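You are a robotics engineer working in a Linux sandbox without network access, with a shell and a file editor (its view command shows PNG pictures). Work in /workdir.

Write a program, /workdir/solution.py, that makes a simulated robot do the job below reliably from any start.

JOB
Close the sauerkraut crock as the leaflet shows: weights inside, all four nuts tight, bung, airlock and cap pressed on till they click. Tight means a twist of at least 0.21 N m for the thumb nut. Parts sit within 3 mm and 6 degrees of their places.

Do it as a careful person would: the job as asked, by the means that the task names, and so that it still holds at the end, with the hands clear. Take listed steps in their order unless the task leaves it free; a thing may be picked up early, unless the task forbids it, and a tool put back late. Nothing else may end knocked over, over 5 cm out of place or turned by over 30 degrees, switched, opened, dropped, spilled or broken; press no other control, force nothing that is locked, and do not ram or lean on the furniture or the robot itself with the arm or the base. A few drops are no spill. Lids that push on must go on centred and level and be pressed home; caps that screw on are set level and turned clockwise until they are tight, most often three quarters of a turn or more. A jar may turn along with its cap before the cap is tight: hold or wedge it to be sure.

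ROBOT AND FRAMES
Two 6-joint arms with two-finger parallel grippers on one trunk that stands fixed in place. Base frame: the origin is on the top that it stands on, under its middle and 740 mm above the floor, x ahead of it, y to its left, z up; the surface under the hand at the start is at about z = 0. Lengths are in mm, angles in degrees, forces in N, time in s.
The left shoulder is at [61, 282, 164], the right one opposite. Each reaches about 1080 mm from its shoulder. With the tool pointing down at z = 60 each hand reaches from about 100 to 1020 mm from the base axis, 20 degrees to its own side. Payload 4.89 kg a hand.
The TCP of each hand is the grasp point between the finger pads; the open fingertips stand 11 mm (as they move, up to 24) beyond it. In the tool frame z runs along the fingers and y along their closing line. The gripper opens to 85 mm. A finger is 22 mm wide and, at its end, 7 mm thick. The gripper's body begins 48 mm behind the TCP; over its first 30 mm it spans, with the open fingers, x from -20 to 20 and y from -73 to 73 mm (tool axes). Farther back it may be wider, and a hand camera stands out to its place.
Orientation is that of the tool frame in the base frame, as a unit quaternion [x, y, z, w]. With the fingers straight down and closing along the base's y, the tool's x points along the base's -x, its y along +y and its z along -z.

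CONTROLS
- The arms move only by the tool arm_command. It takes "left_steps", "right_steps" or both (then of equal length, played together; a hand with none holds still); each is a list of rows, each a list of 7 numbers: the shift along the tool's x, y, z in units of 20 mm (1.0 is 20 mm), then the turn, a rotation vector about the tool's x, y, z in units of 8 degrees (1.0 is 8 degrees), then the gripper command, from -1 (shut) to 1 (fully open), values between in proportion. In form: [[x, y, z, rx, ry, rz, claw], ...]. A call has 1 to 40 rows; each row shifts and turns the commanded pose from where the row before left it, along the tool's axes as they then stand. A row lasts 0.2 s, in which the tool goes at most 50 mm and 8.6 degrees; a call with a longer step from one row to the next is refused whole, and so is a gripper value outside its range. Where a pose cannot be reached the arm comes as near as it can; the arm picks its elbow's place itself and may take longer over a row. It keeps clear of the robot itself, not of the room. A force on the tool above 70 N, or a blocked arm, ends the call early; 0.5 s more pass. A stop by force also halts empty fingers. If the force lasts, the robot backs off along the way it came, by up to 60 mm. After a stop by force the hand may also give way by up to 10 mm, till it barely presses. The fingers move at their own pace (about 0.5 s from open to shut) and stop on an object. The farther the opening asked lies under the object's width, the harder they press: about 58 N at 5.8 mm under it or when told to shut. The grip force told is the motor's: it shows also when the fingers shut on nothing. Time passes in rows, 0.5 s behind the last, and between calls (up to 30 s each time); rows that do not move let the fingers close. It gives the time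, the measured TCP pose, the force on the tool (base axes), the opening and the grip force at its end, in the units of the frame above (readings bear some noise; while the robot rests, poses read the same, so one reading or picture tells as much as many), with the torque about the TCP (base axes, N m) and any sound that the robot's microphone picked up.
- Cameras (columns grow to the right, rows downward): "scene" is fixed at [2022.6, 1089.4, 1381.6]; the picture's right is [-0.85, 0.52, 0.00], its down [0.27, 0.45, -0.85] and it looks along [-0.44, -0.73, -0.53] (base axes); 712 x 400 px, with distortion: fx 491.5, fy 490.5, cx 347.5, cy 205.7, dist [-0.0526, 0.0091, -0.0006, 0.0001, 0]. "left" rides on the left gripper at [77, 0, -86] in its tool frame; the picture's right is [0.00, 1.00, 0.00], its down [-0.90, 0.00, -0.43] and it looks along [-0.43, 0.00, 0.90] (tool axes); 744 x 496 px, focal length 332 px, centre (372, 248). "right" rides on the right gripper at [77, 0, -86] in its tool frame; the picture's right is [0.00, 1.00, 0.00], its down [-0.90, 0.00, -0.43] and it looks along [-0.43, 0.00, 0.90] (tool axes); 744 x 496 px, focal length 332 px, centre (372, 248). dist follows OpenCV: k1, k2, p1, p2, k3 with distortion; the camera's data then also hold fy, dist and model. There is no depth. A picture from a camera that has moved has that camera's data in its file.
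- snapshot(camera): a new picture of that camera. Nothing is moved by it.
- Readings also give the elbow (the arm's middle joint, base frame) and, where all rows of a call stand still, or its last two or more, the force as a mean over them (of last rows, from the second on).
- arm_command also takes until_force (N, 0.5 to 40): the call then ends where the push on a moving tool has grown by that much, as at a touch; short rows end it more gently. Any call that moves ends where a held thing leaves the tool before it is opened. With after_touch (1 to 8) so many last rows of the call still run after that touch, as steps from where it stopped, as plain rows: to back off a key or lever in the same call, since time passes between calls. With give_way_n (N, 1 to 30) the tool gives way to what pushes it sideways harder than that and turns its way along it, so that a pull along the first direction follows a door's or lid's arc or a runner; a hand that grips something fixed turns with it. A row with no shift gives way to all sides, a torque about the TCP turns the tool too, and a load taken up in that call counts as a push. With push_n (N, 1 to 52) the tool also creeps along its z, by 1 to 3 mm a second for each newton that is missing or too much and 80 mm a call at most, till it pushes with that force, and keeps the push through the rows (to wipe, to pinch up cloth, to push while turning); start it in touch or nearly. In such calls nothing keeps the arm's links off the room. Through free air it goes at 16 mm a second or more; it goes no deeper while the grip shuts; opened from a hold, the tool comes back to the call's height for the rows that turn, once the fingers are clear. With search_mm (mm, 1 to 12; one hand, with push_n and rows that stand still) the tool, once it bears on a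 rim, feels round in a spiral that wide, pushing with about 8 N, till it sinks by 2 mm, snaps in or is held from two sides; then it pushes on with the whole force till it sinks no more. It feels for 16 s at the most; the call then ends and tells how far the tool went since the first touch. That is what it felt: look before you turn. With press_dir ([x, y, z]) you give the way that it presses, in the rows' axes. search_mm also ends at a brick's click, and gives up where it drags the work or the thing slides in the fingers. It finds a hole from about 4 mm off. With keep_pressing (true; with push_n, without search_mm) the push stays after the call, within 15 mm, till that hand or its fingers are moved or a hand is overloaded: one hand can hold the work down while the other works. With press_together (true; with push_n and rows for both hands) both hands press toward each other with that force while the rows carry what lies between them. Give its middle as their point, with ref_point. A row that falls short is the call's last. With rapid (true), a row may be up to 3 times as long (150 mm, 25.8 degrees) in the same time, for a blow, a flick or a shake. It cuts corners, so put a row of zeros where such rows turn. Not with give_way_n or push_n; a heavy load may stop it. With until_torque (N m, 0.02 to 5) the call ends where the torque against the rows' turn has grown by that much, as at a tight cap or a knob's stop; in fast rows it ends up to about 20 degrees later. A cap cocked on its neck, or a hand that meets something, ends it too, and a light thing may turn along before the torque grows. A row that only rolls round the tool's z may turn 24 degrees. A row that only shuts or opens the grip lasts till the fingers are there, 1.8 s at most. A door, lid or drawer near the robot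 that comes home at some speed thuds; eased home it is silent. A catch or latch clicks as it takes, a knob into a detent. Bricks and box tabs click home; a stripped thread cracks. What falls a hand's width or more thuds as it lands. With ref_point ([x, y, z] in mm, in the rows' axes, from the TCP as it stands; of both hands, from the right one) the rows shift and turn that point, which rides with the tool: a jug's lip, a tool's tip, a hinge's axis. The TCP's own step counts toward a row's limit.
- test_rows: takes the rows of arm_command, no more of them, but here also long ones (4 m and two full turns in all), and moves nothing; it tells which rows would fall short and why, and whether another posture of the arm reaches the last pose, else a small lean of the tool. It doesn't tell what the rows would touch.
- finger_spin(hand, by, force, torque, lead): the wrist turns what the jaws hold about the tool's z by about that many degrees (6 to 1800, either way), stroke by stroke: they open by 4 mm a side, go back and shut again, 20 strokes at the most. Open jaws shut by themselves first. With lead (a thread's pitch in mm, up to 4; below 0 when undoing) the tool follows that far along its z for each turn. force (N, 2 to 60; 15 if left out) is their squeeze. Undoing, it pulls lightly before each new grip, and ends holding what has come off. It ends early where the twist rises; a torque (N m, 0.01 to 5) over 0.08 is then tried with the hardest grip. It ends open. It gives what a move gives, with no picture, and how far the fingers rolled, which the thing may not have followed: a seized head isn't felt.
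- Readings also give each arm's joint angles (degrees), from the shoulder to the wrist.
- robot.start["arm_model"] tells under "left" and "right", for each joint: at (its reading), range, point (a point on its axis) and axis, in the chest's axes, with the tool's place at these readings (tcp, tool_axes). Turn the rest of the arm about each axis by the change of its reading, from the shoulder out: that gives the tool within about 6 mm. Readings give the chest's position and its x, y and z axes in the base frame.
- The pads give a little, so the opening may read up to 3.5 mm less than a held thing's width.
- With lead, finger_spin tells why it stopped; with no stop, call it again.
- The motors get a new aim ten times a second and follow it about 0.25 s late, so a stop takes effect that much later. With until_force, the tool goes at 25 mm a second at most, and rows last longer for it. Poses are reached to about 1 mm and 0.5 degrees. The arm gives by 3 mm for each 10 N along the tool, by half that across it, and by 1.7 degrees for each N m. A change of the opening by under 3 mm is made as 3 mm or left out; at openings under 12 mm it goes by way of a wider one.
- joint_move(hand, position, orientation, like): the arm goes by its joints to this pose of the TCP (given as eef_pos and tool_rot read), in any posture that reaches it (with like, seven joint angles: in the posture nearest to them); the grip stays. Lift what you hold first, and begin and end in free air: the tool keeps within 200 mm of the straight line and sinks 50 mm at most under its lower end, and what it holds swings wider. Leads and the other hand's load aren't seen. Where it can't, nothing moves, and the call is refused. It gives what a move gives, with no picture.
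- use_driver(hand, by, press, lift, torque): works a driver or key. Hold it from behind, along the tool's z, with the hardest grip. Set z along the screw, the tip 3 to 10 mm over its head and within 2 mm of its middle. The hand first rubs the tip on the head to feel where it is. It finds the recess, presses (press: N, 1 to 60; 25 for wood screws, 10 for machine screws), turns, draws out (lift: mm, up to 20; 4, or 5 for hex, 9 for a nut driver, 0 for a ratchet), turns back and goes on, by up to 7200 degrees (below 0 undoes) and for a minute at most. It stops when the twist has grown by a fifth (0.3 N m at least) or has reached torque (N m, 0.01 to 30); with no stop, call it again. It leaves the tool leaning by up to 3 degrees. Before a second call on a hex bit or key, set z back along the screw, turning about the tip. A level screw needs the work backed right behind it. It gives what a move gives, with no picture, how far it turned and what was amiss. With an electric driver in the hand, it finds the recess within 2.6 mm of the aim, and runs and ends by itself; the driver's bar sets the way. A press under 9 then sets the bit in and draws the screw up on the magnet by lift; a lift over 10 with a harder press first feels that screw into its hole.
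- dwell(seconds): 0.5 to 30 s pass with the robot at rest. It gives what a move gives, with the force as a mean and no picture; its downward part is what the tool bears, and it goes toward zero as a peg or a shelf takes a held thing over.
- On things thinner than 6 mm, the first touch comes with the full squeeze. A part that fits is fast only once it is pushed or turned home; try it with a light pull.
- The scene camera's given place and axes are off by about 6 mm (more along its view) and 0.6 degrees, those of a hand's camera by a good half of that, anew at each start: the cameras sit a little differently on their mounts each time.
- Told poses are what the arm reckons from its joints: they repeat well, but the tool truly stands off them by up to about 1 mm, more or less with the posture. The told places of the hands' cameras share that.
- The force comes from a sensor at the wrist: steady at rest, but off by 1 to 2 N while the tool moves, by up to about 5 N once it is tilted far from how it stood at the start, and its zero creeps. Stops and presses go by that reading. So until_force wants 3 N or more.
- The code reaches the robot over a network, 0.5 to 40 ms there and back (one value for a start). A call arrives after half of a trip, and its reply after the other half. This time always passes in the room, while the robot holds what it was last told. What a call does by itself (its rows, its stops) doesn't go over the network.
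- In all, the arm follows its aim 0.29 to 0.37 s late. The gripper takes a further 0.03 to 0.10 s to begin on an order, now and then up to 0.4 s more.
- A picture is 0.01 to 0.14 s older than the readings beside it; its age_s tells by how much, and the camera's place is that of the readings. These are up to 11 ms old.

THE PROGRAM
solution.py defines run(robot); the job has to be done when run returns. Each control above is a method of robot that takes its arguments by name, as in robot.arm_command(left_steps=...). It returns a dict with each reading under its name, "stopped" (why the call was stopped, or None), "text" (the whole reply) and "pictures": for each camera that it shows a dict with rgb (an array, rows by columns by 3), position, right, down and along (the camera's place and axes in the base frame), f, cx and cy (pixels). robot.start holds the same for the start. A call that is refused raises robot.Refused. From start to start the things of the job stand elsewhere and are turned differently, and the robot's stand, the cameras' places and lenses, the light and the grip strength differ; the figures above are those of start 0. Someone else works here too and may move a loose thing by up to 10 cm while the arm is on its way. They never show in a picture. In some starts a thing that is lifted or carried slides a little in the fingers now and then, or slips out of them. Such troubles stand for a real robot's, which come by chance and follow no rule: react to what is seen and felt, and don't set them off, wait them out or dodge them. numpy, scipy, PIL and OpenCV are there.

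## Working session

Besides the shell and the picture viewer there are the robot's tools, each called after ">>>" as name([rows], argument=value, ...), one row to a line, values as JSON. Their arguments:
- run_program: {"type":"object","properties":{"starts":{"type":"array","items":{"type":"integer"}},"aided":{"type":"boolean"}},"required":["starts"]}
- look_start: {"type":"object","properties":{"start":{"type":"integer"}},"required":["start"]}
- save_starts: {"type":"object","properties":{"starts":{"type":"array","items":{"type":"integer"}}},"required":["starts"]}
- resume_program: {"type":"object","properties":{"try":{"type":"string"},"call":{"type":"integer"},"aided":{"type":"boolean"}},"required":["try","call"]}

Start 0 reads:
time: 0.0
left_eef_pos: [376.4, 289.1, 359.8]
left_tool_rot: [0.001, 1.0, 0.0, 0.0]
left_ft_force: [0.0, 0.0, 0.0]
left_ft_torque: [0.0, 0.0, 0.0]
left_width: 85.2
left_gripper_force: 0.1
left_joint angles: [-0.6, -24.1, 0.0, 106.8, 82.6, 90.0, -0.6]
left_elbow: [-112.9, 411.0, 551.9]
right_eef_pos: [556.5, -68.7, 311.3]
right_tool_rot: [0.002, 1.0, 0.0, 0.001]
right_ft_force: [0.0, 0.0, 0.0]
right_ft_torque: [0.0, 0.0, 0.0]
right_width: 85.2
right_gripper_force: 0.1
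right_joint angles: [22.6, 13.9, 0.0, 79.6, 93.5, 90.0, 22.8]
right_elbow: [151.0, -373.9, 577.1]
chest position: [-0.1, 0.1, 164.0]
chest axes: [[1.0, -0.0004, 0.0], [0.0004, 1.0, 0.0], [0.0, 0.0, 1.0]]
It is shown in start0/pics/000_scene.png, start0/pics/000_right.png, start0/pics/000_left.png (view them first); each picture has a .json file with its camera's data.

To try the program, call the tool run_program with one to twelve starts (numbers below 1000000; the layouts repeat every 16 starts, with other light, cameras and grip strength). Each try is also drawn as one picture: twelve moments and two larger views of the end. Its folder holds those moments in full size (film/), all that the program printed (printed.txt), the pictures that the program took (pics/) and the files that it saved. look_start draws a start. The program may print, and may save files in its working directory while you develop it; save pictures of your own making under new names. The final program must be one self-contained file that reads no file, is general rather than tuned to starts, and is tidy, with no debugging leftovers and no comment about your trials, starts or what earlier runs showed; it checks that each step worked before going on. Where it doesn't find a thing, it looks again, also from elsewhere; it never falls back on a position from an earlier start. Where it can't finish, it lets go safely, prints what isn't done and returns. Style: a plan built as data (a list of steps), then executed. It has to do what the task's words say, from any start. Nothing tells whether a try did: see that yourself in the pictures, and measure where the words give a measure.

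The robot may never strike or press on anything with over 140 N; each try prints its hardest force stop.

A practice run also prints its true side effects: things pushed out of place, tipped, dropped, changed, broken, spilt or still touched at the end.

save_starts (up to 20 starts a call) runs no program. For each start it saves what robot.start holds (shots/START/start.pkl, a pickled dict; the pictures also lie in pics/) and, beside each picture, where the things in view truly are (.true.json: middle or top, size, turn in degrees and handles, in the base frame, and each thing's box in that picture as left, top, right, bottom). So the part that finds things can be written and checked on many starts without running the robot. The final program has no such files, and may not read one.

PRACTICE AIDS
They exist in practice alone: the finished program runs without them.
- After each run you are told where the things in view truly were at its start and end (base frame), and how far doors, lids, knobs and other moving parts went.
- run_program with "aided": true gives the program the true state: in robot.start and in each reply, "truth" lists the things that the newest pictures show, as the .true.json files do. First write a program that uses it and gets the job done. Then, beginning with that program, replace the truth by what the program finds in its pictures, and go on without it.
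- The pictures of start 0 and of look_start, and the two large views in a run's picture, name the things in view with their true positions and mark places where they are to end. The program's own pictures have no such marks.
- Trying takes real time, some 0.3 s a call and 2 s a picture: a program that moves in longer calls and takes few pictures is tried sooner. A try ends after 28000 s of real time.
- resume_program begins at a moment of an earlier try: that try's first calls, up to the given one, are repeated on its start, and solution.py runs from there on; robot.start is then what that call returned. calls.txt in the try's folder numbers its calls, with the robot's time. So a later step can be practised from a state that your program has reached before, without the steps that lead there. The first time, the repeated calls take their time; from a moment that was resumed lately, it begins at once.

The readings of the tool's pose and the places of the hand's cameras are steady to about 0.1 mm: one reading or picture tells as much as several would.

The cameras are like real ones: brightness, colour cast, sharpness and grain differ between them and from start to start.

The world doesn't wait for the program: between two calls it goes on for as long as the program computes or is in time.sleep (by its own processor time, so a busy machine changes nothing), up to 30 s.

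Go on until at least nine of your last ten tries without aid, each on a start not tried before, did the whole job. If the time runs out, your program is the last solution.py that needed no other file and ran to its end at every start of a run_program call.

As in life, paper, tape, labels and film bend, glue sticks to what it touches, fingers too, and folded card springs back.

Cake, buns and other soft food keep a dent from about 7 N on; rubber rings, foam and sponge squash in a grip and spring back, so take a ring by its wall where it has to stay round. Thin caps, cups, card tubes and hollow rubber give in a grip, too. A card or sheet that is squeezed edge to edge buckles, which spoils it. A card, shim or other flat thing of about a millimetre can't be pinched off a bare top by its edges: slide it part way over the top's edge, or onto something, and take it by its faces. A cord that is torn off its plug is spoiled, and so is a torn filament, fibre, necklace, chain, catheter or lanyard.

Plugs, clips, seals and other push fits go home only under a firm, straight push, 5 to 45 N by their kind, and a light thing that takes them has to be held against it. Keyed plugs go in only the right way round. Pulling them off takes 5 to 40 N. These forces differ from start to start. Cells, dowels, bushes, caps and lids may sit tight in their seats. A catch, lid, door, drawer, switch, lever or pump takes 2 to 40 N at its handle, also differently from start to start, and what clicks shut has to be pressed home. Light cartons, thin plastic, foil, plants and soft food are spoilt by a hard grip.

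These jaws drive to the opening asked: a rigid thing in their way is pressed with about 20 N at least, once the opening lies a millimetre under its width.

```bash
cd /workdir; ls -laR . | head -50; cat start0/pics/*.json; nproc; python3 -V; python3 -c "import cv2, scipy, numpy; print(cv2.__version__, scipy.__version__, numpy.__version__)"
```

```text
.:
total 16
drwxr-xr-x  4 agent agent 4096 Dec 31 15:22 .
drwxr-xr-x 22 root  root  4096 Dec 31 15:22 ..
drwxr-xr-x  2 agent agent 4096 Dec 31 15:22 pics
drwxr-xr-x  3 agent agent 4096 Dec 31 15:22 start0

./pics:
total 8
drwxr-xr-x 2 agent agent 4096 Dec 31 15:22 .
drwxr-xr-x 4 agent agent 4096 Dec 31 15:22 ..

./start0:
total 12
drwxr-xr-x 3 agent agent 4096 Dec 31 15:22 .
drwxr-xr-x 4 agent agent 4096 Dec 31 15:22 ..
drwxr-xr-x 2 agent agent 4096 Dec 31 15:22 pics

./start0/pics:
total 1480
drwxr-xr-x 2 agent agent   4096 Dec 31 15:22 .
drwxr-xr-x 3 agent agent   4096 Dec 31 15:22 ..
-rw-r--r-- 1 agent agent    193 Jan  1  1970 000_left.json
-rw-r--r-- 1 agent agent 542224 Jan  1  1970 000_left.png
-rw-r--r-- 1 agent agent    194 Jan  1  1970 000_right.json
-rw-r--r-- 1 agent agent 518221 Jan  1  1970 000_right.png
-rw-r--r-- 1 agent agent    277 Jan  1  1970 000_scene.json
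-rw-r--r-- 1 agent agent 427145 Jan  1  1970 000_scene.png
{"position": [299.5, 289.4, 447.3], "right": [0.0007, 1.0, -0.0002], "down": [0.9031, -0.0005, 0.4294], "along": [0.4294, -0.0004, -0.9031], "f": 332.0, "cx": 372.0, "cy": 248.0, "age_s": 0.04}{"position": [479.9, -68.1, 396.8], "right": [0.0039, 1.0, -0.0006], "down": [0.9022, -0.0032, 0.4312], "along": [0.4311, -0.0022, -0.9022], "f": 332.0, "cx": 372.0, "cy": 248.0, "age_s": 0.024}{"position": [2022.6, 1089.4, 1381.6], "right": [-0.8549, 0.5188, 0.0], "down": [0.2747, 0.4526, -0.8484], "along": [-0.4402, -0.7252, -0.5294], "f": 491.5, "cx": 347.5, "cy": 205.7, "fy": 490.5, "dist": [-0.0526, 0.0091, -0.0006, 0.0001, 0], "model": "radial", "age_s": 0.089}2
Python 3.13.15
4.12.0 1.16.1 2.3.5
```

View /workdir/start0/pics/000_scene.png

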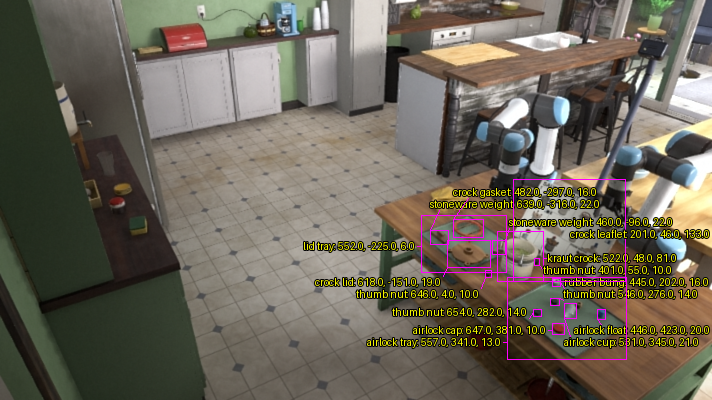

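View /workdir/start0/pics/000_right.png

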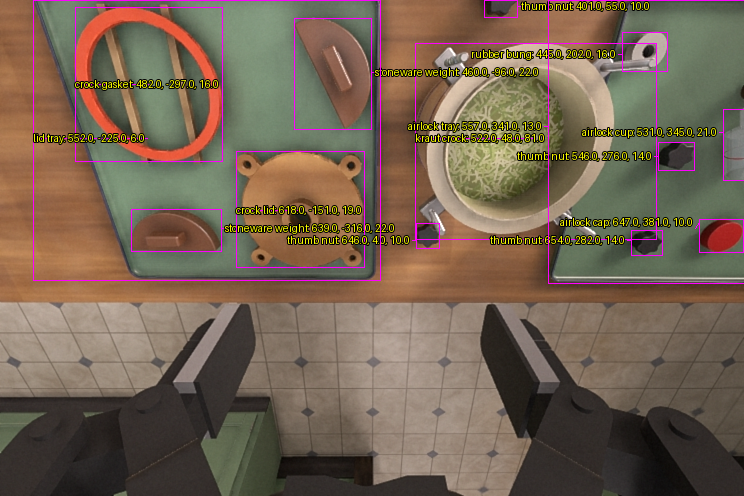

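View /workdir/start0/pics/000_left.png

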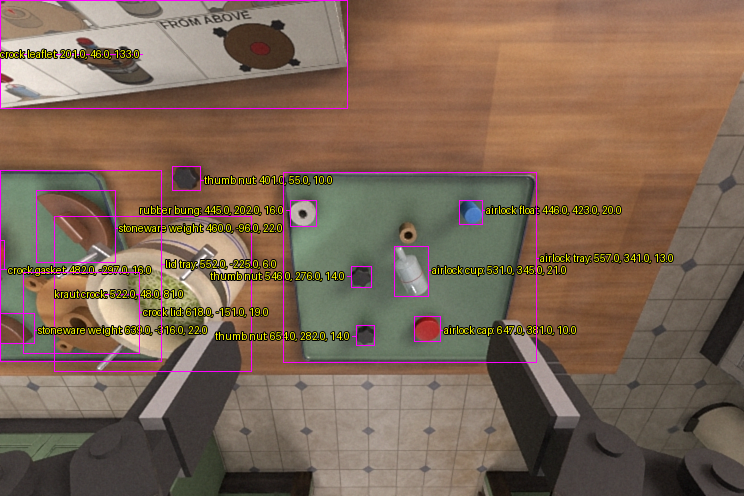

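>>> save_starts(starts=[0,1,2,3,4,5,6,7,8,9,10,11,12,13,14,15])

```text
shots/0: start.pkl, pics/000_scene.true.json, pics/000_right.true.json, pics/000_left.true.json
shots/1: start.pkl, pics/000_scene.true.json, pics/000_right.true.json, pics/000_left.true.json
shots/2: start.pkl, pics/000_scene.true.json, pics/000_right.true.json, pics/000_left.true.json
shots/3: start.pkl, pics/000_scene.true.json, pics/000_right.true.json, pics/000_left.true.json
shots/4: start.pkl, pics/000_scene.true.json, pics/000_right.true.json, pics/000_left.true.json
shots/5: start.pkl, pics/000_scene.true.json, pics/000_right.true.json, pics/000_left.true.json
shots/6: start.pkl, pics/000_scene.true.json, pics/000_right.true.json, pics/000_left.true.json
shots/7: start.pkl, pics/000_scene.true.json, pics/000_right.true.json, pics/000_left.true.json
shots/8: start.pkl, pics/000_scene.true.json, pics/000_right.true.json, pics/000_left.true.json
shots/9: start.pkl, pics/000_scene.true.json, pics/000_right.true.json, pics/000_left.true.json
shots/10: start.pkl, pics/000_scene.true.json, pics/000_right.true.json, pics/000_left.true.json
shots/11: start.pkl, pics/000_scene.true.json, pics/000_right.true.json, pics/000_left.true.json
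shots/12: start.pkl, pics/000_scene.true.json, pics/000_right.true.json, pics/000_left.true.json
shots/13: start.pkl, pics/000_scene.true.json, pics/000_right.true.json, pics/000_left.true.json
shots/14: start.pkl, pics/000_scene.true.json, pics/000_right.true.json, pics/000_left.true.json
shots/15: start.pkl, pics/000_scene.true.json, pics/000_right.true.json, pics/000_left.true.json
```

>>> look_start(start=1)

```text
time: 0.0
left_eef_pos: [550.2, 323.6, 377.6]
left_tool_rot: [0.0, 1.0, 0.0, 0.0]
left_ft_force: [0.0, 0.0, 0.0]
left_ft_torque: [0.0, 0.0, 0.0]
left_width: 85.2
left_gripper_force: 0.0
left_joint angles: [-4.5, -1.3, 0.0, 86.8, 85.5, 90.0, -4.5]
left_elbow: [50.9, 411.9, 588.9]
right_eef_pos: [465.8, -92.2, 392.2]
right_tool_rot: [0.001, 1.0, 0.0, 0.0]
right_ft_force: [0.0, 0.0, 0.0]
right_ft_torque: [0.0, 0.0, 0.0]
right_width: 85.2
right_gripper_force: 0.0
right_joint angles: [24.1, 2.0, 0.0, 81.3, 83.3, 90.0, 24.1]
right_elbow: [71.0, -408.0, 588.9]
chest position: [0.1, 0.1, 163.9]
chest axes: [[1.0, -0.0004, 0.0], [0.0004, 1.0, 0.0], [0.0, 0.0, 1.0]]
pictures: runs/002_start1/pics/000_scene.png, runs/002_start1/pics/000_right.png, runs/002_start1/pics/000_left.png
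```

```bash
cd /workdir; ls shots/0 shots/0/pics; cat shots/0/pics/000_scene.true.json | python3 -m json.tool --compact; python3 -c "
import pickle
s=pickle.load(open('shots/0/start.pkl','rb'))
for k,v in s.items():
    if k=='pictures':
        for c,p in v.items(): print(c,{a:(b if a!='rgb' else b.shape) for a,b in p.items()})
    else: print(k,repr(v))
"
```

```text
shots/0:
pics
start.pkl

shots/0/pics:
000_left.json
000_left.png
000_left.true.json
000_right.json
000_right.png
000_right.true.json
000_scene.json
000_scene.png
000_scene.true.json
{"time_s":0.0,"things":[{"name":"kraut crock","centre":[522.0,48.0,81.0],"size":[144.0,144.0,161.0],"yaw":89.0,"tilt":0,"foot_top_z":[0.0,161.0],"box":[497,231,543,281]},{"name":"stoneware weight","centre":[460.0,-96.0,22.0],"size":[106.0,51.0,36.0],"yaw":26.0,"tilt":0,"foot_top_z":[4.0,40.0],"box":[492,240,505,254]},{"name":"stoneware weight","centre":[639.0,-316.0,22.0],"size":[106.0,51.0,36.0],"yaw":90.0,"tilt":0,"foot_top_z":[4.0,40.0],"box":[430,230,448,244]},{"name":"crock gasket","centre":[482.0,-297.0,16.0],"size":[142.0,142.0,7.0],"yaw":90.0,"tilt":0,"foot_top_z":[12.0,19.0],"box":[453,219,483,237]},{"name":"crock lid","centre":[618.0,-151.0,19.0],"size":[148.0,148.0,30.0],"yaw":90.0,"tilt":0,"foot_top_z":[4.0,34.0],"box":[447,240,490,267]},{"name":"airlock float","centre":[446.0,423.0,20.0],"size":[22.0,22.0,31.0],"yaw":-143.0,"tilt":0,"foot_top_z":[4.0,35.0],"box":[597,309,605,319]},{"name":"thumb nut","centre":[654.0,282.0,14.0],"size":[30.0,30.0,20.0],"yaw":-9.0,"tilt":0,"foot_top_z":[4.0,24.0],"box":[533,309,541,316]},{"name":"thumb nut","centre":[401.0,55.0,10.0],"size":[30.0,30.0,20.0],"yaw":144.0,"tilt":0,"foot_top_z":[0.0,20.0],"box":[534,258,539,265]},{"name":"thumb nut","centre":[646.0,4.0,10.0],"size":[30.0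,30.0,20.0],"yaw":-59.0,"tilt":0,"foot_top_z":[0.0,20.0],"box":[485,270,491,277]},{"name":"thumb nut","centre":[546.0,276.0,14.0],"size":[30.0,30.0,20.0],"yaw":-44.0,"tilt":0,"foot_top_z":[4.0,24.0],"box":[550,298,559,305]},{"name":"rubber bung","centre":[445.0,202.0,16.0],"size":[32.0,32.0,23.0],"yaw":22.0,"tilt":0,"foot_top_z":[4.0,27.0],"box":[552,278,560,286]},{"name":"airlock cup","centre":[531.0,345.0,21.0],"size":[34.0,34.0,75.0],"yaw":-153.0,"tilt":90,"foot_top_z":[4.0,38.0],"box":[564,303,576,318]},{"name":"airlock cap","centre":[647.0,381.0,10.0],"size":[41.0,41.0,12.0],"yaw":90.0,"tilt":0,"foot_top_z":[4.0,16.0],"box":[552,323,564,334]},{"name":"lid tray","centre":[552.0,-225.0,6.0],"size":[330.0,320.0,12.0],"yaw":90.0,"tilt":0,"foot_top_z":[0.0,12.0],"box":[421,215,506,272]},{"name":"airlock tray","centre":[557.0,341.0,13.0],"size":[330.0,320.0,26.0],"yaw":90.0,"tilt":0,"foot_top_z":[0.0,26.0],"box":[507,277,626,359]},{"name":"crock leaflet","centre":[201.0,46.0,133.0],"size":[420.0,193.0,265.0],"yaw":96.0,"tilt":0,"foot_top_z":[0.0,265.0],"box":[513,179,625,281]}]}
stopped None
text 'time: 0.0\nleft_eef_pos: [376.4, 289.1, 359.8]\nleft_tool_rot: [0.001, 1.0, 0.0, 0.0]\nleft_ft_force: [0.0, 0.0, 0.0]\nleft_ft_torque: [0.0, 0.0, 0.0]\nleft_width: 85.2\nleft_gripper_force: 0.1\nleft_joint angles: [-0.6, -24.1, 0.0, 106.8, 82.6, 90.0, -0.6]\nleft_elbow: [-112.9, 411.0, 551.9]\nright_eef_pos: [556.5, -68.7, 311.3]\nright_tool_rot: [0.002, 1.0, 0.0, 0.001]\nright_ft_force: [0.0, 0.0, 0.0]\nright_ft_torque: [0.0, 0.0, 0.0]\nright_width: 85.2\nright_gripper_force: 0.1\nright_joint angles: [22.6, 13.9, 0.0, 79.6, 93.5, 90.0, 22.8]\nright_elbow: [151.0, -373.9, 577.1]\nchest position: [-0.1, 0.1, 164.0]\nchest axes: [[1.0, -0.0004, 0.0], [0.0004, 1.0, 0.0], [0.0, 0.0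, 1.0]]'
time 0.0
left_eef_pos [376.4, 289.1, 359.8]
left_tool_rot [0.001, 1.0, 0.0, 0.0]
left_ft_force [0.0, 0.0, 0.0]
left_ft_torque [0.0, 0.0, 0.0]
left_width 85.2
left_gripper_force 0.1
left_joint angles [-0.6, -24.1, 0.0, 106.8, 82.6, 90.0, -0.6]
left_elbow [-112.9, 411.0, 551.9]
right_eef_pos [556.5, -68.7, 311.3]
right_tool_rot [0.002, 1.0, 0.0, 0.001]
right_ft_force [0.0, 0.0, 0.0]
right_ft_torque [0.0, 0.0, 0.0]
right_width 85.2
right_gripper_force 0.1
right_joint angles [22.6, 13.9, 0.0, 79.6, 93.5, 90.0, 22.8]
right_elbow [151.0, -373.9, 577.1]
chest position [-0.1, 0.1, 164.0]
chest axes [[1.0, -0.0004, 0.0], [0.0004, 1.0, 0.0], [0.0, 0.0, 1.0]]
scene {'position': array([2022.6, 1089.4, 1381.6]), 'right': array([-0.8549,  0.5188,  0.    ]), 'down': array([ 0.2747,  0.4526, -0.8484]), 'along': array([-0.4402, -0.7252, -0.5294]), 'f': 491.5, 'cx': 347.5, 'cy': 205.7, 'fy': 490.5, 'dist': array([-0.0526,  0.0091, -0.0006,  0.0001,  0.    ]), 'model': 'radial', 'age_s': 0.089, 'rgb': (400, 712, 3)}
right {'position': array([479.9, -68.1, 396.8]), 'right': array([ 3.9e-03,  1.0e+00, -6.0e-04]), 'down': array([ 0.9022, -0.0032,  0.4312]), 'along': array([ 0.4311, -0.0022, -0.9022]), 'f': 332.0, 'cx': 372.0, 'cy': 248.0, 'age_s': 0.024, 'rgb': (496, 744, 3)}
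left {'position': array([299.5, 289.4, 447.3]), 'right': array([ 7.e-04,  1.e+00, -2.e-04]), 'down': array([ 9.031e-01, -5.000e-04,  4.294e-01]), 'along': array([ 4.294e-01, -4.000e-04, -9.031e-01]), 'f': 332.0, 'cx': 372.0, 'cy': 248.0, 'age_s': 0.04, 'rgb': (496, 744, 3)}
arm_model {'left': {'at': [-0.6, -24.12, 0.0, 106.76, 82.6, 90.01, -0.64], 'range': [[-170.0, 170.0], [-95.0, 112.0], [0.0, 0.0], [2.0, 164.0], [-66.0, 273.0], [-170.0, 170.0], [-175.0, 175.0]], 'point': [[60.0, 420.0, 0.0], [61.4, 282.0, 0.0], [61.4, 282.0, 0.0], [-113.6, 411.2, 387.9], [275.1, 415.2, 438.2], [276.4, 288.2, 438.2], [376.4, 289.3, 338.1]], 'axis': [[0.0, 0.0, -1.0], [-0.0104, 0.9999, 0.0], [0.0, 0.0, 0.0], [-0.0104, 0.9999, 0.0], [0.0104, -0.9999, 0.0], [0.9999, 0.0104, -0.0006], [0.0006, -0.0001, 1.0]], 'slides': [False, False, False, False, False, False, False], 'tcp': [376.3, 289.3, 196.1], 'tool_axes': [[-1.0, 0.0008, 0.0006], [0.0008, 1.0, 0.0001], [-0.0006, 0.0001, -1.0]]}, 'right': {'at': [22.59, 13.87, 0.0, 79.55, 93.5, 90.04, 22.8], 'range': [[-170.0, 170.0], [-95.0, 112.0], [0.0, 0.0], [2.0, 164.0], [-66.0, 273.0], [-170.0, 170.0], [-175.0, 175.0]], 'point': [[60.0, -420.0, 0.0], [7.0, -292.6, 0.0], [7.0, -292.6, 0.0], [151.4, -374.4, 412.6], [512.7, -224.1, 389.2], [463.9, -106.9, 389.2], [556.4, -68.4, 289.4]], 'axis': [[0.0, 0.0, 1.0], [-0.3841, 0.9233, 0.0], [0.0, 0.0, 0.0], [-0.3841, 0.9233, 0.0], [0.3841, -0.9233, 0.0], [-0.9233, -0.3841, -0.0014], [0.0015, -0.0001, -1.0]], 'slides': [False, False, False, False, False, False, False], 'tcp': [556.6, -68.5, 147.3], 'tool_axes': [[-1.0, 0.0037, -0.0015], [0.0037, 1.0, -0.0001], [0.0015, -0.0001, -1.0]]}}
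```

View /workdir/runs/002_start1/pics/000_left.png

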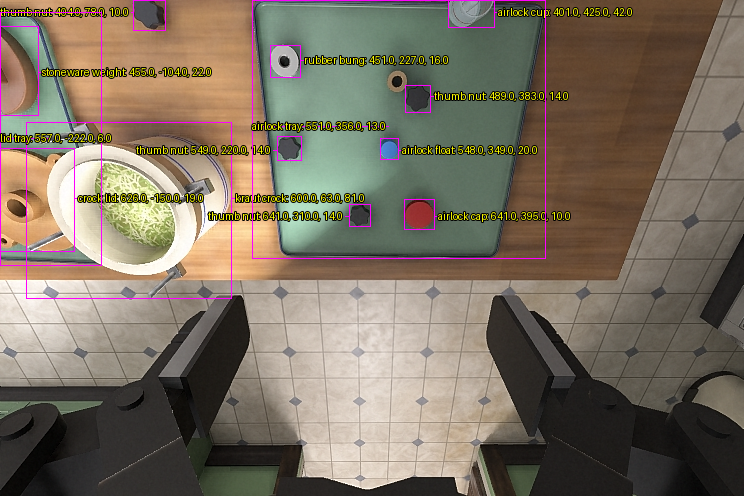

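View /workdir/runs/002_start1/pics/000_right.png

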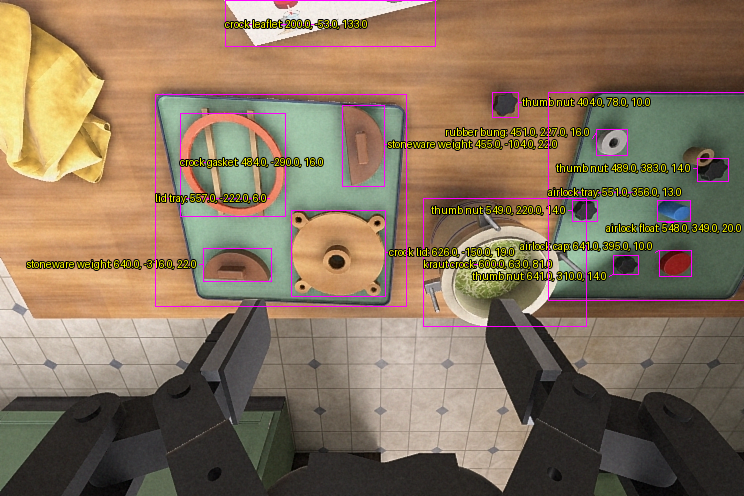

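View /workdir/runs/002_start1/pics/000_scene.png

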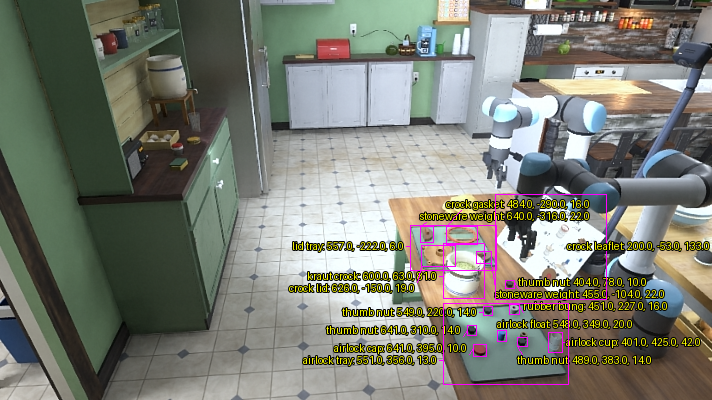

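```bash
cd /workdir; python3 -c "
import json,pickle
for i in range(16):
    th={}
    for c in ['scene','left','right']:
        for t in json.load(open(f'shots/{i}/pics/000_{c}.true.json'))['things']:
            th[(t['name'],tuple(t['centre']))]=t
    s=pickle.load(open(f'shots/{i}/start.pkl','rb'))
    print('==',i,s['left_eef_pos'],s['right_eef_pos'],s['pictures']['left']['f'],s['pictures']['left']['rgb'].shape,s['pictures']['right']['f'],[k for k in s['pictures']['left'] if k not in ('rgb','position','right','down','along','f','cx','cy','age_s')], s['pictures']['scene']['position'])
    for k in sorted(th):
        t=th[k]
        print('  ',t['name'],[int(v) for v in t['centre']],[int(v) for v in t['size']] if i==0 or 1 and t['name'] in('kraut crock',) else '',t['yaw'],t['tilt'],t['foot_top_z'],{a:b for a,b in t.items() if a not in('name','centre','size','yaw','tilt','foot_top_z','box')} or '')
"
```

```text
== 0 [376.4, 289.1, 359.8] [556.5, -68.7, 311.3] 332.0 (496, 744, 3) 332.0 [] [2022.6 1089.4 1381.6]
   airlock cap [647, 381, 10] [41, 41, 12] 90.0 0 [4.0, 16.0] 
   airlock cup [531, 345, 21] [34, 34, 75] -153.0 90 [4.0, 38.0] 
   airlock float [446, 423, 20] [22, 22, 31] -143.0 0 [4.0, 35.0] 
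   airlock tray [557, 341, 13] [330, 320, 26] 90.0 0 [0.0, 26.0] 
   crock gasket [482, -297, 16] [142, 142, 7] 90.0 0 [12.0, 19.0] 
   crock leaflet [201, 46, 133] [420, 193, 265] 96.0 0 [0.0, 265.0] 
   crock lid [618, -151, 19] [148, 148, 30] 90.0 0 [4.0, 34.0] 
   kraut crock [522, 48, 81] [144, 144, 161] 89.0 0 [0.0, 161.0] 
   lid tray [552, -225, 6] [330, 320, 12] 90.0 0 [0.0, 12.0] 
   rubber bung [445, 202, 16] [32, 32, 23] 22.0 0 [4.0, 27.0] 
   stoneware weight [460, -96, 22] [106, 51, 36] 26.0 0 [4.0, 40.0] 
   stoneware weight [639, -316, 22] [106, 51, 36] 90.0 0 [4.0, 40.0] 
   thumb nut [401, 55, 10] [30, 30, 20] 144.0 0 [0.0, 20.0] 
   thumb nut [546, 276, 14] [30, 30, 20] -44.0 0 [4.0, 24.0] 
   thumb nut [646, 4, 10] [30, 30, 20] -59.0 0 [0.0, 20.0] 
   thumb nut [654, 282, 14] [30, 30, 20] -9.0 0 [4.0, 24.0] 
== 1 [550.2, 323.6, 377.6] [465.8, -92.2, 392.2] 332.0 (496, 744, 3) 332.0 [] [1164.5 1376.  1145.5]
   airlock cap [641, 395, 10]  89.0 0 [4.0, 16.0] 
   airlock cup [401, 425, 42]  -106.0 0 [4.0, 79.0] 
   airlock float [548, 349, 20]  -5.0 0 [4.0, 35.0] 
   airlock tray [551, 356, 13]  89.0 0 [0.0, 26.0] 
   crock gasket [484, -290, 16]  87.0 0 [12.0, 19.0] 
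   crock leaflet [200, -53, 133]  102.0 0 [0.0, 265.0] 
   crock lid [626, -150, 19]  87.0 0 [4.0, 34.0] 
   kraut crock [600, 63, 81] [144, 144, 161] 62.0 0 [0.0, 161.0] 
   lid tray [557, -222, 6]  87.0 0 [0.0, 12.0] 
   rubber bung [451, 227, 16]  -135.0 0 [4.0, 27.0] 
   stoneware weight [455, -104, 22]  5.0 0 [4.0, 40.0] 
   stoneware weight [640, -316, 22]  87.0 0 [4.0, 40.0] 
   thumb nut [404, 78, 10]  -10.0 0 [0.0, 20.0] 
   thumb nut [489, 383, 14]  50.0 0 [4.0, 24.0] 
   thumb nut [549, 220, 14]  -24.0 0 [4.0, 24.0] 
   thumb nut [641, 310, 14]  106.0 0 [4.0, 24.0] 
== 2 [527.3, 321.8, 347.6] [467.8, -82.0, 345.3] 332.0 (496, 744, 3) 332.0 [] [1080.2 1091.8  745.8]
   airlock cap [665, 343, 10]  88.0 0 [4.0, 16.0] 
   airlock cup [466, 376, 21]  -37.0 90 [4.0, 38.0] 
   airlock float [567, 252, 20]  121.0 0 [4.0, 35.0] 
   airlock tray [574, 306, 13]  88.0 0 [0.0, 26.0] 
   crock gasket [498, -341, 16]  94.0 0 [12.0, 19.0] 
   crock leaflet [208, -69, 133]  99.0 0 [0.0, 265.0] 
   crock lid [622, -184, 19]  94.0 0 [4.0, 34.0] 
   kraut crock [510, 16, 81] [144, 144, 161] 9.0 0 [0.0, 161.0] 
   lid tray [563, -264, 6]  94.0 0 [0.0, 12.0] 
   rubber bung [353, 200, 12]  -51.0 0 [0.0, 23.0] 
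   stoneware weight [450, -192, 22]  166.0 0 [4.0, 40.0] 
   stoneware weight [657, -347, 22]  94.0 0 [4.0, 40.0] 
   thumb nut [555, 169, 14]  -163.0 0 [4.0, 24.0] 
   thumb nut [630, 399, 14]  3.0 0 [4.0, 24.0] 
   thumb nut [638, 218, 14]  -174.0 0 [4.0, 24.0] 
   thumb nut [649, 89, 10]  102.0 0 [0.0, 20.0] 
== 3 [507.8, 238.0, 356.9] [580.3, -209.1, 324.3] 332.0 (496, 744, 3) 332.0 [] [1610.  1174.8 1415.2]
   airlock cap [633, 294, 10]  90.0 0 [4.0, 16.0] 
   airlock cup [427, 267, 21]  -135.0 90 [4.0, 38.0] 
   airlock float [583, 369, 20]  -72.0 0 [4.0, 35.0] 
   airlock tray [543, 255, 13]  90.0 0 [0.0, 26.0] 
   crock gasket [503, -371, 16]  96.0 0 [12.0, 19.0] 
   crock lid [621, -210, 19]  96.0 0 [4.0, 34.0] 
   kraut crock [533, -10, 81] [144, 144, 161] 95.0 0 [0.0, 161.0] 
   lid tray [565, -292, 6]  96.0 0 [0.0, 12.0] 
   rubber bung [438, 159, 16]  160.0 0 [4.0, 27.0] 
   stoneware weight [452, -209, 22]  96.0 0 [4.0, 40.0] 
   stoneware weight [662, -372, 22]  96.0 0 [4.0, 40.0] 
   thumb nut [412, -63, 10]  -146.0 0 [0.0, 20.0] 
   thumb nut [439, 105, 14]  -167.0 3 [4.0, 25.0] 
   thumb nut [515, 322, 14]  -88.0 0 [4.0, 24.0] 
   thumb nut [642, 201, 14]  146.0 0 [4.0, 24.0] 
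== 4 [529.8, 184.5, 290.5] [520.0, -211.0, 291.1] 332.0 (496, 744, 3) 332.0 [] [1488.8 1111.9 1454.5]
   airlock cap [640, 295, 10]  90.0 0 [4.0, 16.0] 
   airlock cup [549, 278, 21]  106.0 90 [4.0, 38.0] 
   airlock float [581, 361, 20]  -114.0 0 [4.0, 35.0] 
   airlock tray [550, 255, 13]  90.0 0 [0.0, 26.0] 
   crock gasket [487, -410, 16]  89.0 0 [12.0, 19.0] 
   crock leaflet [194, -66, 133]  101.0 0 [0.0, 265.0] 
   crock lid [625, -266, 19]  89.0 0 [4.0, 34.0] 
   kraut crock [511, -37, 81] [144, 144, 161] -2.0 0 [0.0, 161.0] 
   lid tray [558, -340, 6]  89.0 0 [0.0, 12.0] 
   rubber bung [405, 156, 16]  -39.0 0 [4.0, 27.0] 
   stoneware weight [461, -204, 22]  -4.0 0 [4.0, 40.0] 
   stoneware weight [644, -432, 22]  89.0 0 [4.0, 40.0] 
   thumb nut [403, 254, 15]  141.0 3 [3.0, 26.0] 
   thumb nut [533, 118, 14]  -6.0 0 [4.0, 24.0] 
   thumb nut [635, -13, 10]  18.0 0 [0.0, 20.0] 
   thumb nut [640, 210, 14]  107.0 0 [4.0, 24.0] 
== 5 [385.2, 277.5, 378.5] [550.6, -108.2, 286.8] 332.0 (496, 744, 3) 332.0 [] [2014.7 1066.7 1493.8]
   airlock cap [649, 416, 10]  88.0 0 [4.0, 16.0] 
   airlock cup [567, 452, 21]  -49.0 90 [4.0, 38.0] 
   airlock float [418, 454, 20]  117.0 0 [4.0, 35.0] 
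   airlock tray [558, 380, 13]  88.0 0 [0.0, 26.0] 
   crock gasket [489, -263, 16]  90.0 0 [12.0, 19.0] 
   crock leaflet [182, 44, 133]  90.0 0 [0.0, 265.0] 
   crock lid [624, -117, 19]  90.0 0 [4.0, 34.0] 
   kraut crock [439, 87, 81] [144, 144, 161] 2.0 0 [0.0, 161.0] 
   lid tray [559, -192, 6]  90.0 0 [0.0, 12.0] 
   rubber bung [366, 399, 14]  92.0 68 [-9.0, 36.0] 
   stoneware weight [457, -96, 22]  90.0 0 [4.0, 40.0] 
   stoneware weight [646, -282, 22]  90.0 0 [4.0, 40.0] 
   thumb nut [422, 335, 14]  -24.0 0 [4.0, 24.0] 
   thumb nut [493, 292, 14]  -167.0 0 [4.0, 24.0] 
   thumb nut [510, 235, 14]  117.0 0 [4.0, 24.0] 
   thumb nut [641, 173, 10]  115.0 0 [0.0, 20.0] 
== 6 [514.7, 223.1, 319.4] [510.5, -232.3, 336.8] 332.0 (496, 744, 3) 332.0 [] [1989.6 1020.8 1492.6]
   airlock cap [639, 336, 10]  90.0 0 [4.0, 16.0] 
   airlock cup [436, 257, 21]  -23.0 90 [4.0, 38.0] 
   airlock float [481, 397, 20]  43.0 0 [4.0, 35.0] 
   airlock tray [549, 297, 13]  90.0 0 [0.0, 26.0] 
   crock gasket [492, -342, 16]  92.0 0 [12.0, 19.0] 
   crock leaflet [184, 22, 133]  87.0 0 [0.0, 265.0] 
   crock lid [622, -191, 19]  92.0 0 [4.0, 34.0] 
   kraut crock [521, 0, 81] [144, 144, 161] 87.0 0 [0.0, 161.0] 
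   lid tray [560, -268, 6]  92.0 0 [0.0, 12.0] 
   rubber bung [451, 204, 16]  120.0 0 [4.0, 27.0] 
   stoneware weight [454, -176, 22]  92.0 0 [4.0, 40.0] 
   stoneware weight [650, -356, 22]  92.0 0 [4.0, 40.0] 
   thumb nut [515, 154, 14]  100.0 0 [4.0, 24.0] 
   thumb nut [520, 221, 14]  52.0 0 [4.0, 24.0] 
   thumb nut [629, 193, 14]  -45.0 0 [4.0, 24.0] 
   thumb nut [642, 7, 10]  -62.0 0 [0.0, 20.0] 
== 7 [304.5, 364.3, 337.5] [473.3, -37.6, 369.9] 332.0 (496, 744, 3) 332.0 [] [1832.9 1503.7  756. ]
   airlock cap [641, 484, 10]  89.0 0 [4.0, 16.0] 
   airlock cup [413, 422, 21]  132.0 90 [4.0, 38.0] 
   airlock float [406, 494, 20]  25.0 0 [4.0, 35.0] 
   airlock tray [550, 445, 13]  89.0 0 [0.0, 26.0] 
   crock gasket [507, -223, 16]  92.0 0 [12.0, 19.0] 
   crock leaflet [182, 40, 133]  83.0 0 [0.0, 265.0] 
   crock lid [637, -72, 19]  92.0 0 [4.0, 34.0] 
   kraut crock [565, 174, 81] [144, 144, 161] 91.0 0 [0.0, 161.0] 
   lid tray [575, -149, 6]  92.0 0 [0.0, 12.0] 
   rubber bung [405, 345, 16]  -80.0 0 [4.0, 27.0] 
   stoneware weight [465, -27, 22]  174.0 0 [4.0, 40.0] 
   stoneware weight [665, -236, 22]  92.0 0 [4.0, 40.0] 
   thumb nut [543, 318, 14]  -19.0 0 [4.0, 24.0] 
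   thumb nut [544, 434, 14]  19.0 0 [4.0, 24.0] 
   thumb nut [596, 323, 14]  -93.0 0 [4.0, 24.0] 
   thumb nut [645, 367, 14]  17.0 0 [4.0, 24.0] 
== 8 [515.5, 221.0, 367.0] [530.0, -184.9, 393.9] 332.0 (496, 744, 3) 332.0 [] [1092.8 1045.4  807.8]
   airlock cap [640, 295, 10]  90.0 0 [4.0, 16.0] 
   airlock cup [467, 337, 21]  44.0 90 [4.0, 38.0] 
   airlock float [593, 351, 20]  -12.0 0 [4.0, 35.0] 
   airlock tray [550, 255, 13]  90.0 0 [0.0, 26.0] 
   crock gasket [489, -421, 16]  93.0 0 [12.0, 19.0] 
   crock lid [617, -268, 19]  93.0 0 [4.0, 34.0] 
   kraut crock [525, -43, 81] [144, 144, 161] 79.0 0 [0.0, 161.0] 
   lid tray [555, -346, 6]  93.0 0 [0.0, 12.0] 
   rubber bung [368, 148, 12]  32.0 0 [0.0, 23.0] 
   stoneware weight [471, -257, 22]  130.0 0 [4.0, 40.0] 
   stoneware weight [647, -432, 22]  93.0 0 [4.0, 40.0] 
   thumb nut [438, 226, 14]  -86.0 0 [4.0, 24.0] 
   thumb nut [510, 156, 14]  -54.0 0 [4.0, 24.0] 
   thumb nut [615, 78, 12]  -113.0 16 [-3.0, 27.0] 
   thumb nut [654, -76, 10]  67.0 0 [0.0, 20.0] 
== 9 [389.5, 270.7, 390.5] [467.4, -86.8, 366.7] 332.0 (496, 744, 3) 332.0 [] [1278.3 1203.2  579.8]
   airlock cap [640, 395, 10]  90.0 0 [4.0, 16.0] 
   airlock cup [536, 466, 21]  -88.0 90 [4.0, 38.0] 
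   airlock float [430, 345, 20]  -171.0 0 [4.0, 35.0] 
   airlock tray [550, 355, 13]  90.0 0 [0.0, 26.0] 
   crock gasket [499, -308, 16]  95.0 0 [12.0, 19.0] 
   crock leaflet [201, 101, 133]  96.0 0 [0.0, 265.0] 
   crock lid [622, -151, 19]  95.0 0 [4.0, 34.0] 
   kraut crock [422, 87, 81] [144, 144, 161] 94.0 0 [0.0, 161.0] 
   lid tray [563, -231, 6]  95.0 0 [0.0, 12.0] 
   rubber bung [378, 305, 12]  67.0 0 [0.0, 23.0] 
   stoneware weight [453, -144, 22]  95.0 0 [4.0, 40.0] 
   stoneware weight [657, -314, 22]  95.0 0 [4.0, 40.0] 
   thumb nut [459, 446, 14]  -106.0 0 [4.0, 24.0] 
   thumb nut [474, 204, 14]  -96.0 3 [4.0, 25.0] 
   thumb nut [528, 221, 14]  -36.0 0 [4.0, 24.0] 
   thumb nut [588, 172, 13]  -152.0 43 [-8.0, 34.0] 
== 10 [516.0, 219.8, 328.3] [542.5, -145.3, 371.1] 332.0 (496, 744, 3) 332.0 [] [1267.8 1016.9  858.1]
   airlock cap [640, 295, 10]  90.0 0 [4.0, 16.0] 
   airlock cup [498, 341, 21]  47.0 90 [4.0, 38.0] 
   airlock float [437, 238, 20]  -176.0 0 [4.0, 35.0] 
   airlock tray [550, 255, 13]  90.0 0 [0.0, 26.0] 
   crock gasket [488, -429, 16]  97.0 0 [12.0, 19.0] 
   crock leaflet [214, -18, 133]  94.0 0 [0.0, 265.0] 
   crock lid [605, -268, 19]  97.0 0 [4.0, 34.0] 
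   kraut crock [446, -52, 81] [144, 144, 161] -168.0 0 [0.0, 161.0] 
   lid tray [549, -350, 6]  97.0 0 [0.0, 12.0] 
   rubber bung [416, 122, 16]  -83.0 0 [4.0, 27.0] 
   stoneware weight [437, -284, 22]  6.0 0 [4.0, 40.0] 
   stoneware weight [646, -429, 22]  97.0 0 [4.0, 40.0] 
   thumb nut [412, 65, 10]  -97.0 0 [0.0, 20.0] 
   thumb nut [503, 116, 14]  -163.0 0 [4.0, 24.0] 
   thumb nut [574, 364, 14]  90.0 0 [4.0, 24.0] 
   thumb nut [631, 191, 14]  -2.0 0 [4.0, 24.0] 
== 11 [451.6, 332.9, 392.3] [553.2, -92.1, 307.0] 332.0 (496, 744, 3) 332.0 [] [1166.8 1474.2 1090.6]
   airlock cap [640, 445, 10]  90.0 0 [4.0, 16.0] 
   airlock cup [494, 512, 21]  168.0 90 [4.0, 38.0] 
   airlock float [438, 481, 20]  -71.0 0 [4.0, 35.0] 
   airlock tray [550, 405, 13]  90.0 0 [0.0, 26.0] 
   crock gasket [496, -243, 16]  93.0 0 [12.0, 19.0] 
   crock lid [624, -89, 19]  93.0 0 [4.0, 34.0] 
   kraut crock [561, 119, 81] [144, 144, 161] 27.0 0 [0.0, 161.0] 
   lid tray [562, -167, 6]  93.0 0 [0.0, 12.0] 
   rubber bung [411, 269, 16]  -159.0 0 [4.0, 27.0] 
   stoneware weight [459, -59, 22]  -177.0 0 [4.0, 40.0] 
   stoneware weight [654, -253, 22]  93.0 0 [4.0, 40.0] 
   thumb nut [479, 318, 14]  -6.0 0 [4.0, 24.0] 
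   thumb nut [551, 392, 14]  -73.0 0 [4.0, 24.0] 
   thumb nut [621, 305, 14]  -81.0 0 [4.0, 24.0] 
   thumb nut [640, 360, 14]  107.0 0 [4.0, 24.0] 
== 12 [476.2, 296.2, 323.3] [558.7, -49.5, 288.7] 332.0 (496, 744, 3) 332.0 [] [1199.  1441.1  888.1]
   airlock cap [640, 395, 10]  90.0 0 [4.0, 16.0] 
   airlock cup [444, 381, 21]  -165.0 90 [4.0, 38.0] 
   airlock float [435, 336, 20]  66.0 0 [4.0, 35.0] 
   airlock tray [550, 355, 13]  90.0 0 [0.0, 26.0] 
   crock gasket [495, -326, 16]  88.0 0 [12.0, 19.0] 
   crock leaflet [171, 55, 133]  87.0 0 [0.0, 265.0] 
   crock lid [634, -183, 19]  88.0 0 [4.0, 34.0] 
   kraut crock [567, 60, 81] [144, 144, 161] 30.0 0 [0.0, 161.0] 
   lid tray [567, -256, 6]  88.0 0 [0.0, 12.0] 
   rubber bung [376, 277, 12]  -95.0 0 [0.0, 23.0] 
   stoneware weight [460, -152, 22]  127.0 0 [4.0, 40.0] 
   stoneware weight [652, -349, 22]  88.0 0 [4.0, 40.0] 
   thumb nut [408, -9, 10]  4.0 0 [0.0, 20.0] 
   thumb nut [426, 277, 14]  59.0 0 [4.0, 24.0] 
   thumb nut [482, 263, 14]  -135.0 0 [4.0, 24.0] 
   thumb nut [640, 310, 14]  107.0 0 [4.0, 24.0] 
== 13 [522.4, 324.0, 377.1] [545.0, -132.5, 298.7] 332.0 (496, 744, 3) 332.0 [] [1449.8 1441.9  751.5]
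   airlock cap [632, 347, 10]  76.0 0 [4.0, 16.0] 
   airlock cup [534, 361, 21]  -24.0 90 [4.0, 38.0] 
   airlock float [587, 386, 20]  92.0 0 [4.0, 35.0] 
   airlock tray [536, 329, 13]  76.0 0 [0.0, 26.0] 
   crock gasket [477, -348, 16]  83.0 0 [12.0, 19.0] 
   crock leaflet [203, 7, 133]  85.0 0 [0.0, 265.0] 
   crock lid [629, -219, 19]  83.0 0 [4.0, 34.0] 
   kraut crock [496, 33, 81] [144, 144, 161] 93.0 0 [0.0, 161.0] 
   lid tray [556, -285, 6]  83.0 0 [0.0, 12.0] 
   rubber bung [387, 245, 16]  23.0 0 [4.0, 27.0] 
   stoneware weight [457, -192, 22]  140.0 0 [4.0, 40.0] 
   stoneware weight [631, -385, 22]  83.0 0 [4.0, 40.0] 
   thumb nut [392, 339, 14]  101.0 0 [4.0, 24.0] 
   thumb nut [607, 182, 14]  145.0 0 [4.0, 24.0] 
   thumb nut [641, -53, 10]  169.0 0 [0.0, 20.0] 
   thumb nut [655, 79, 10]  160.0 0 [0.0, 20.0] 
== 14 [518.1, 312.3, 391.4] [461.4, -113.1, 391.1] 332.0 (496, 744, 3) 332.0 [] [1797.1 1312.8  972.1]
   airlock cap [640, 295, 10]  90.0 0 [4.0, 16.0] 
   airlock cup [511, 313, 21]  94.0 90 [4.0, 38.0] 
   airlock float [598, 351, 20]  129.0 0 [4.0, 35.0] 
   airlock tray [550, 255, 13]  90.0 0 [0.0, 26.0] 
   crock gasket [495, -428, 16]  96.0 0 [12.0, 19.0] 
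   crock leaflet [188, 14, 133]  81.0 0 [0.0, 265.0] 
   crock lid [614, -268, 19]  96.0 0 [4.0, 34.0] 
   kraut crock [515, -35, 81] [144, 144, 161] -110.0 0 [0.0, 161.0] 
   rubber bung [367, 165, 12]  -174.0 0 [0.0, 23.0] 
   stoneware weight [467, -276, 22]  -69.0 0 [4.0, 40.0] 
   stoneware weight [653, -430, 22]  96.0 0 [4.0, 40.0] 
   thumb nut [433, 336, 14]  -155.0 0 [4.0, 24.0] 
   thumb nut [554, 108, 14]  23.0 0 [4.0, 24.0] 
   thumb nut [633, 171, 14]  36.0 0 [4.0, 24.0] 
   thumb nut [639, 109, 14]  30.0 0 [4.0, 24.0] 
== 15 [533.4, 173.8, 358.3] [518.5, -214.8, 337.2] 332.0 (496, 744, 3) 332.0 [] [1249.9 1280.  1189.3]
   airlock cap [640, 295, 10]  90.0 0 [4.0, 16.0] 
   airlock cup [459, 353, 21]  -27.0 90 [4.0, 38.0] 
   airlock float [518, 193, 20]  11.0 0 [4.0, 35.0] 
   airlock tray [550, 255, 13]  90.0 0 [0.0, 26.0] 
   crock gasket [487, -393, 16]  89.0 0 [12.0, 19.0] 
   crock leaflet [204, 45, 133]  87.0 0 [0.0, 265.0] 
   crock lid [625, -248, 19]  89.0 0 [4.0, 34.0] 
   kraut crock [471, -36, 81] [144, 144, 161] 61.0 0 [0.0, 161.0] 
   lid tray [558, -322, 6]  89.0 0 [0.0, 12.0] 
   rubber bung [470, 165, 16]  90.0 0 [4.0, 27.0] 
   stoneware weight [457, -225, 22]  89.0 0 [4.0, 40.0] 
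   stoneware weight [645, -413, 22]  89.0 0 [4.0, 40.0] 
   thumb nut [416, 186, 14]  73.0 0 [4.0, 24.0] 
   thumb nut [522, 102, 15]  -57.0 3 [3.0, 26.0] 
   thumb nut [637, -76, 10]  0.0 0 [0.0, 20.0] 
   thumb nut [654, 158, 14]  -20.0 0 [4.0, 24.0] 
```

```bash
mkdir -p /workdir/dev && cd /workdir && cat > dev/lib0.py <<'EOF'
import numpy as np, time
from scipy.spatial.transform import Rotation as Rot
def Rz(a): return Rot.from_euler('z',a,degrees=True).as_matrix()
def Ry(a): return Rot.from_euler('y',a,degrees=True).as_matrix()
def Rx(a): return Rot.from_euler('x',a,degrees=True).as_matrix()
DOWN=np.diag([-1.,1,-1])
class Bot:
    def __init__(s,robot):
        s.r=robot; s.last=robot.start; s.grip={'left':1.,'right':1.}
    def pose(s,h):
        return np.array(s.last[h+'_eef_pos'],float),Rot.from_quat(s.last[h+'_tool_rot']).as_matrix()
    def rows(s,h,p1,R1,step=45,ang=8,grip=None):
        p,R=s.pose(h); p1=np.array(p1,float)
        rv=Rot.from_matrix(R.T@R1).as_rotvec()
        n=int(max(1,np.ceil(np.linalg.norm(p1-p)/step),np.ceil(np.degrees(np.linalg.norm(rv))/ang)))
        out=[]
        if grip is not None: s.grip[h]=grip
        for i in range(n):
            Ri=R@Rot.from_rotvec(rv*i/n).as_matrix()
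            out.append(list(Ri.T@(p1-p)/n/20)+list(np.degrees(rv)/n/8)+[s.grip[h]])
        return out
    def move(s,h,p1,R1,step=45,ang=8,grip=None,**kw):
        rows=s.rows(h,p1,R1,step,ang,grip)
        while rows:
            s.last=s.r.arm_command(**{h+'_steps':[[float(v) for v in r] for r in rows[:40]]},**kw); rows=rows[40:]
            if s.last['stopped']: print('STOP',s.last['stopped']); break
        p,R=s.pose(h)
        print(h,'to',np.round(p1,1),'err',np.round(p-p1,1),np.round(np.degrees(Rot.from_matrix(R@R1.T).as_rotvec()),2),'j',s.last[h+'_joint angles'],'pics',list(s.last.get('pictures',{})))
        return s.last
EOF
cat dev/lib0.py > solution.py; cat >> solution.py <<'EOF'
def run(robot):
    b=Bot(robot)
    print([m for m in dir(robot) if not m.startswith('_')])
    r=b.move('right',[556,-300,350],DOWN)
    print(r['text']); print(r.keys())
    b.move('left',[420,150,400],Ry(45)@DOWN)
    r=robot.snapshot(camera='left'); print(r['text'], r.keys())
    b.move('left',[330,60,290],Ry(70)@DOWN)
    robot.snapshot(camera='left')
    b.move('left',[300,140,250],Ry(70)@DOWN)
    robot.snapshot(camera='left')
    b.move('left',[300,-40,250],Ry(70)@DOWN)
    robot.snapshot(camera='left')
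    robot.snapshot(camera='scene')
EOF
```

```text
(no output)
```

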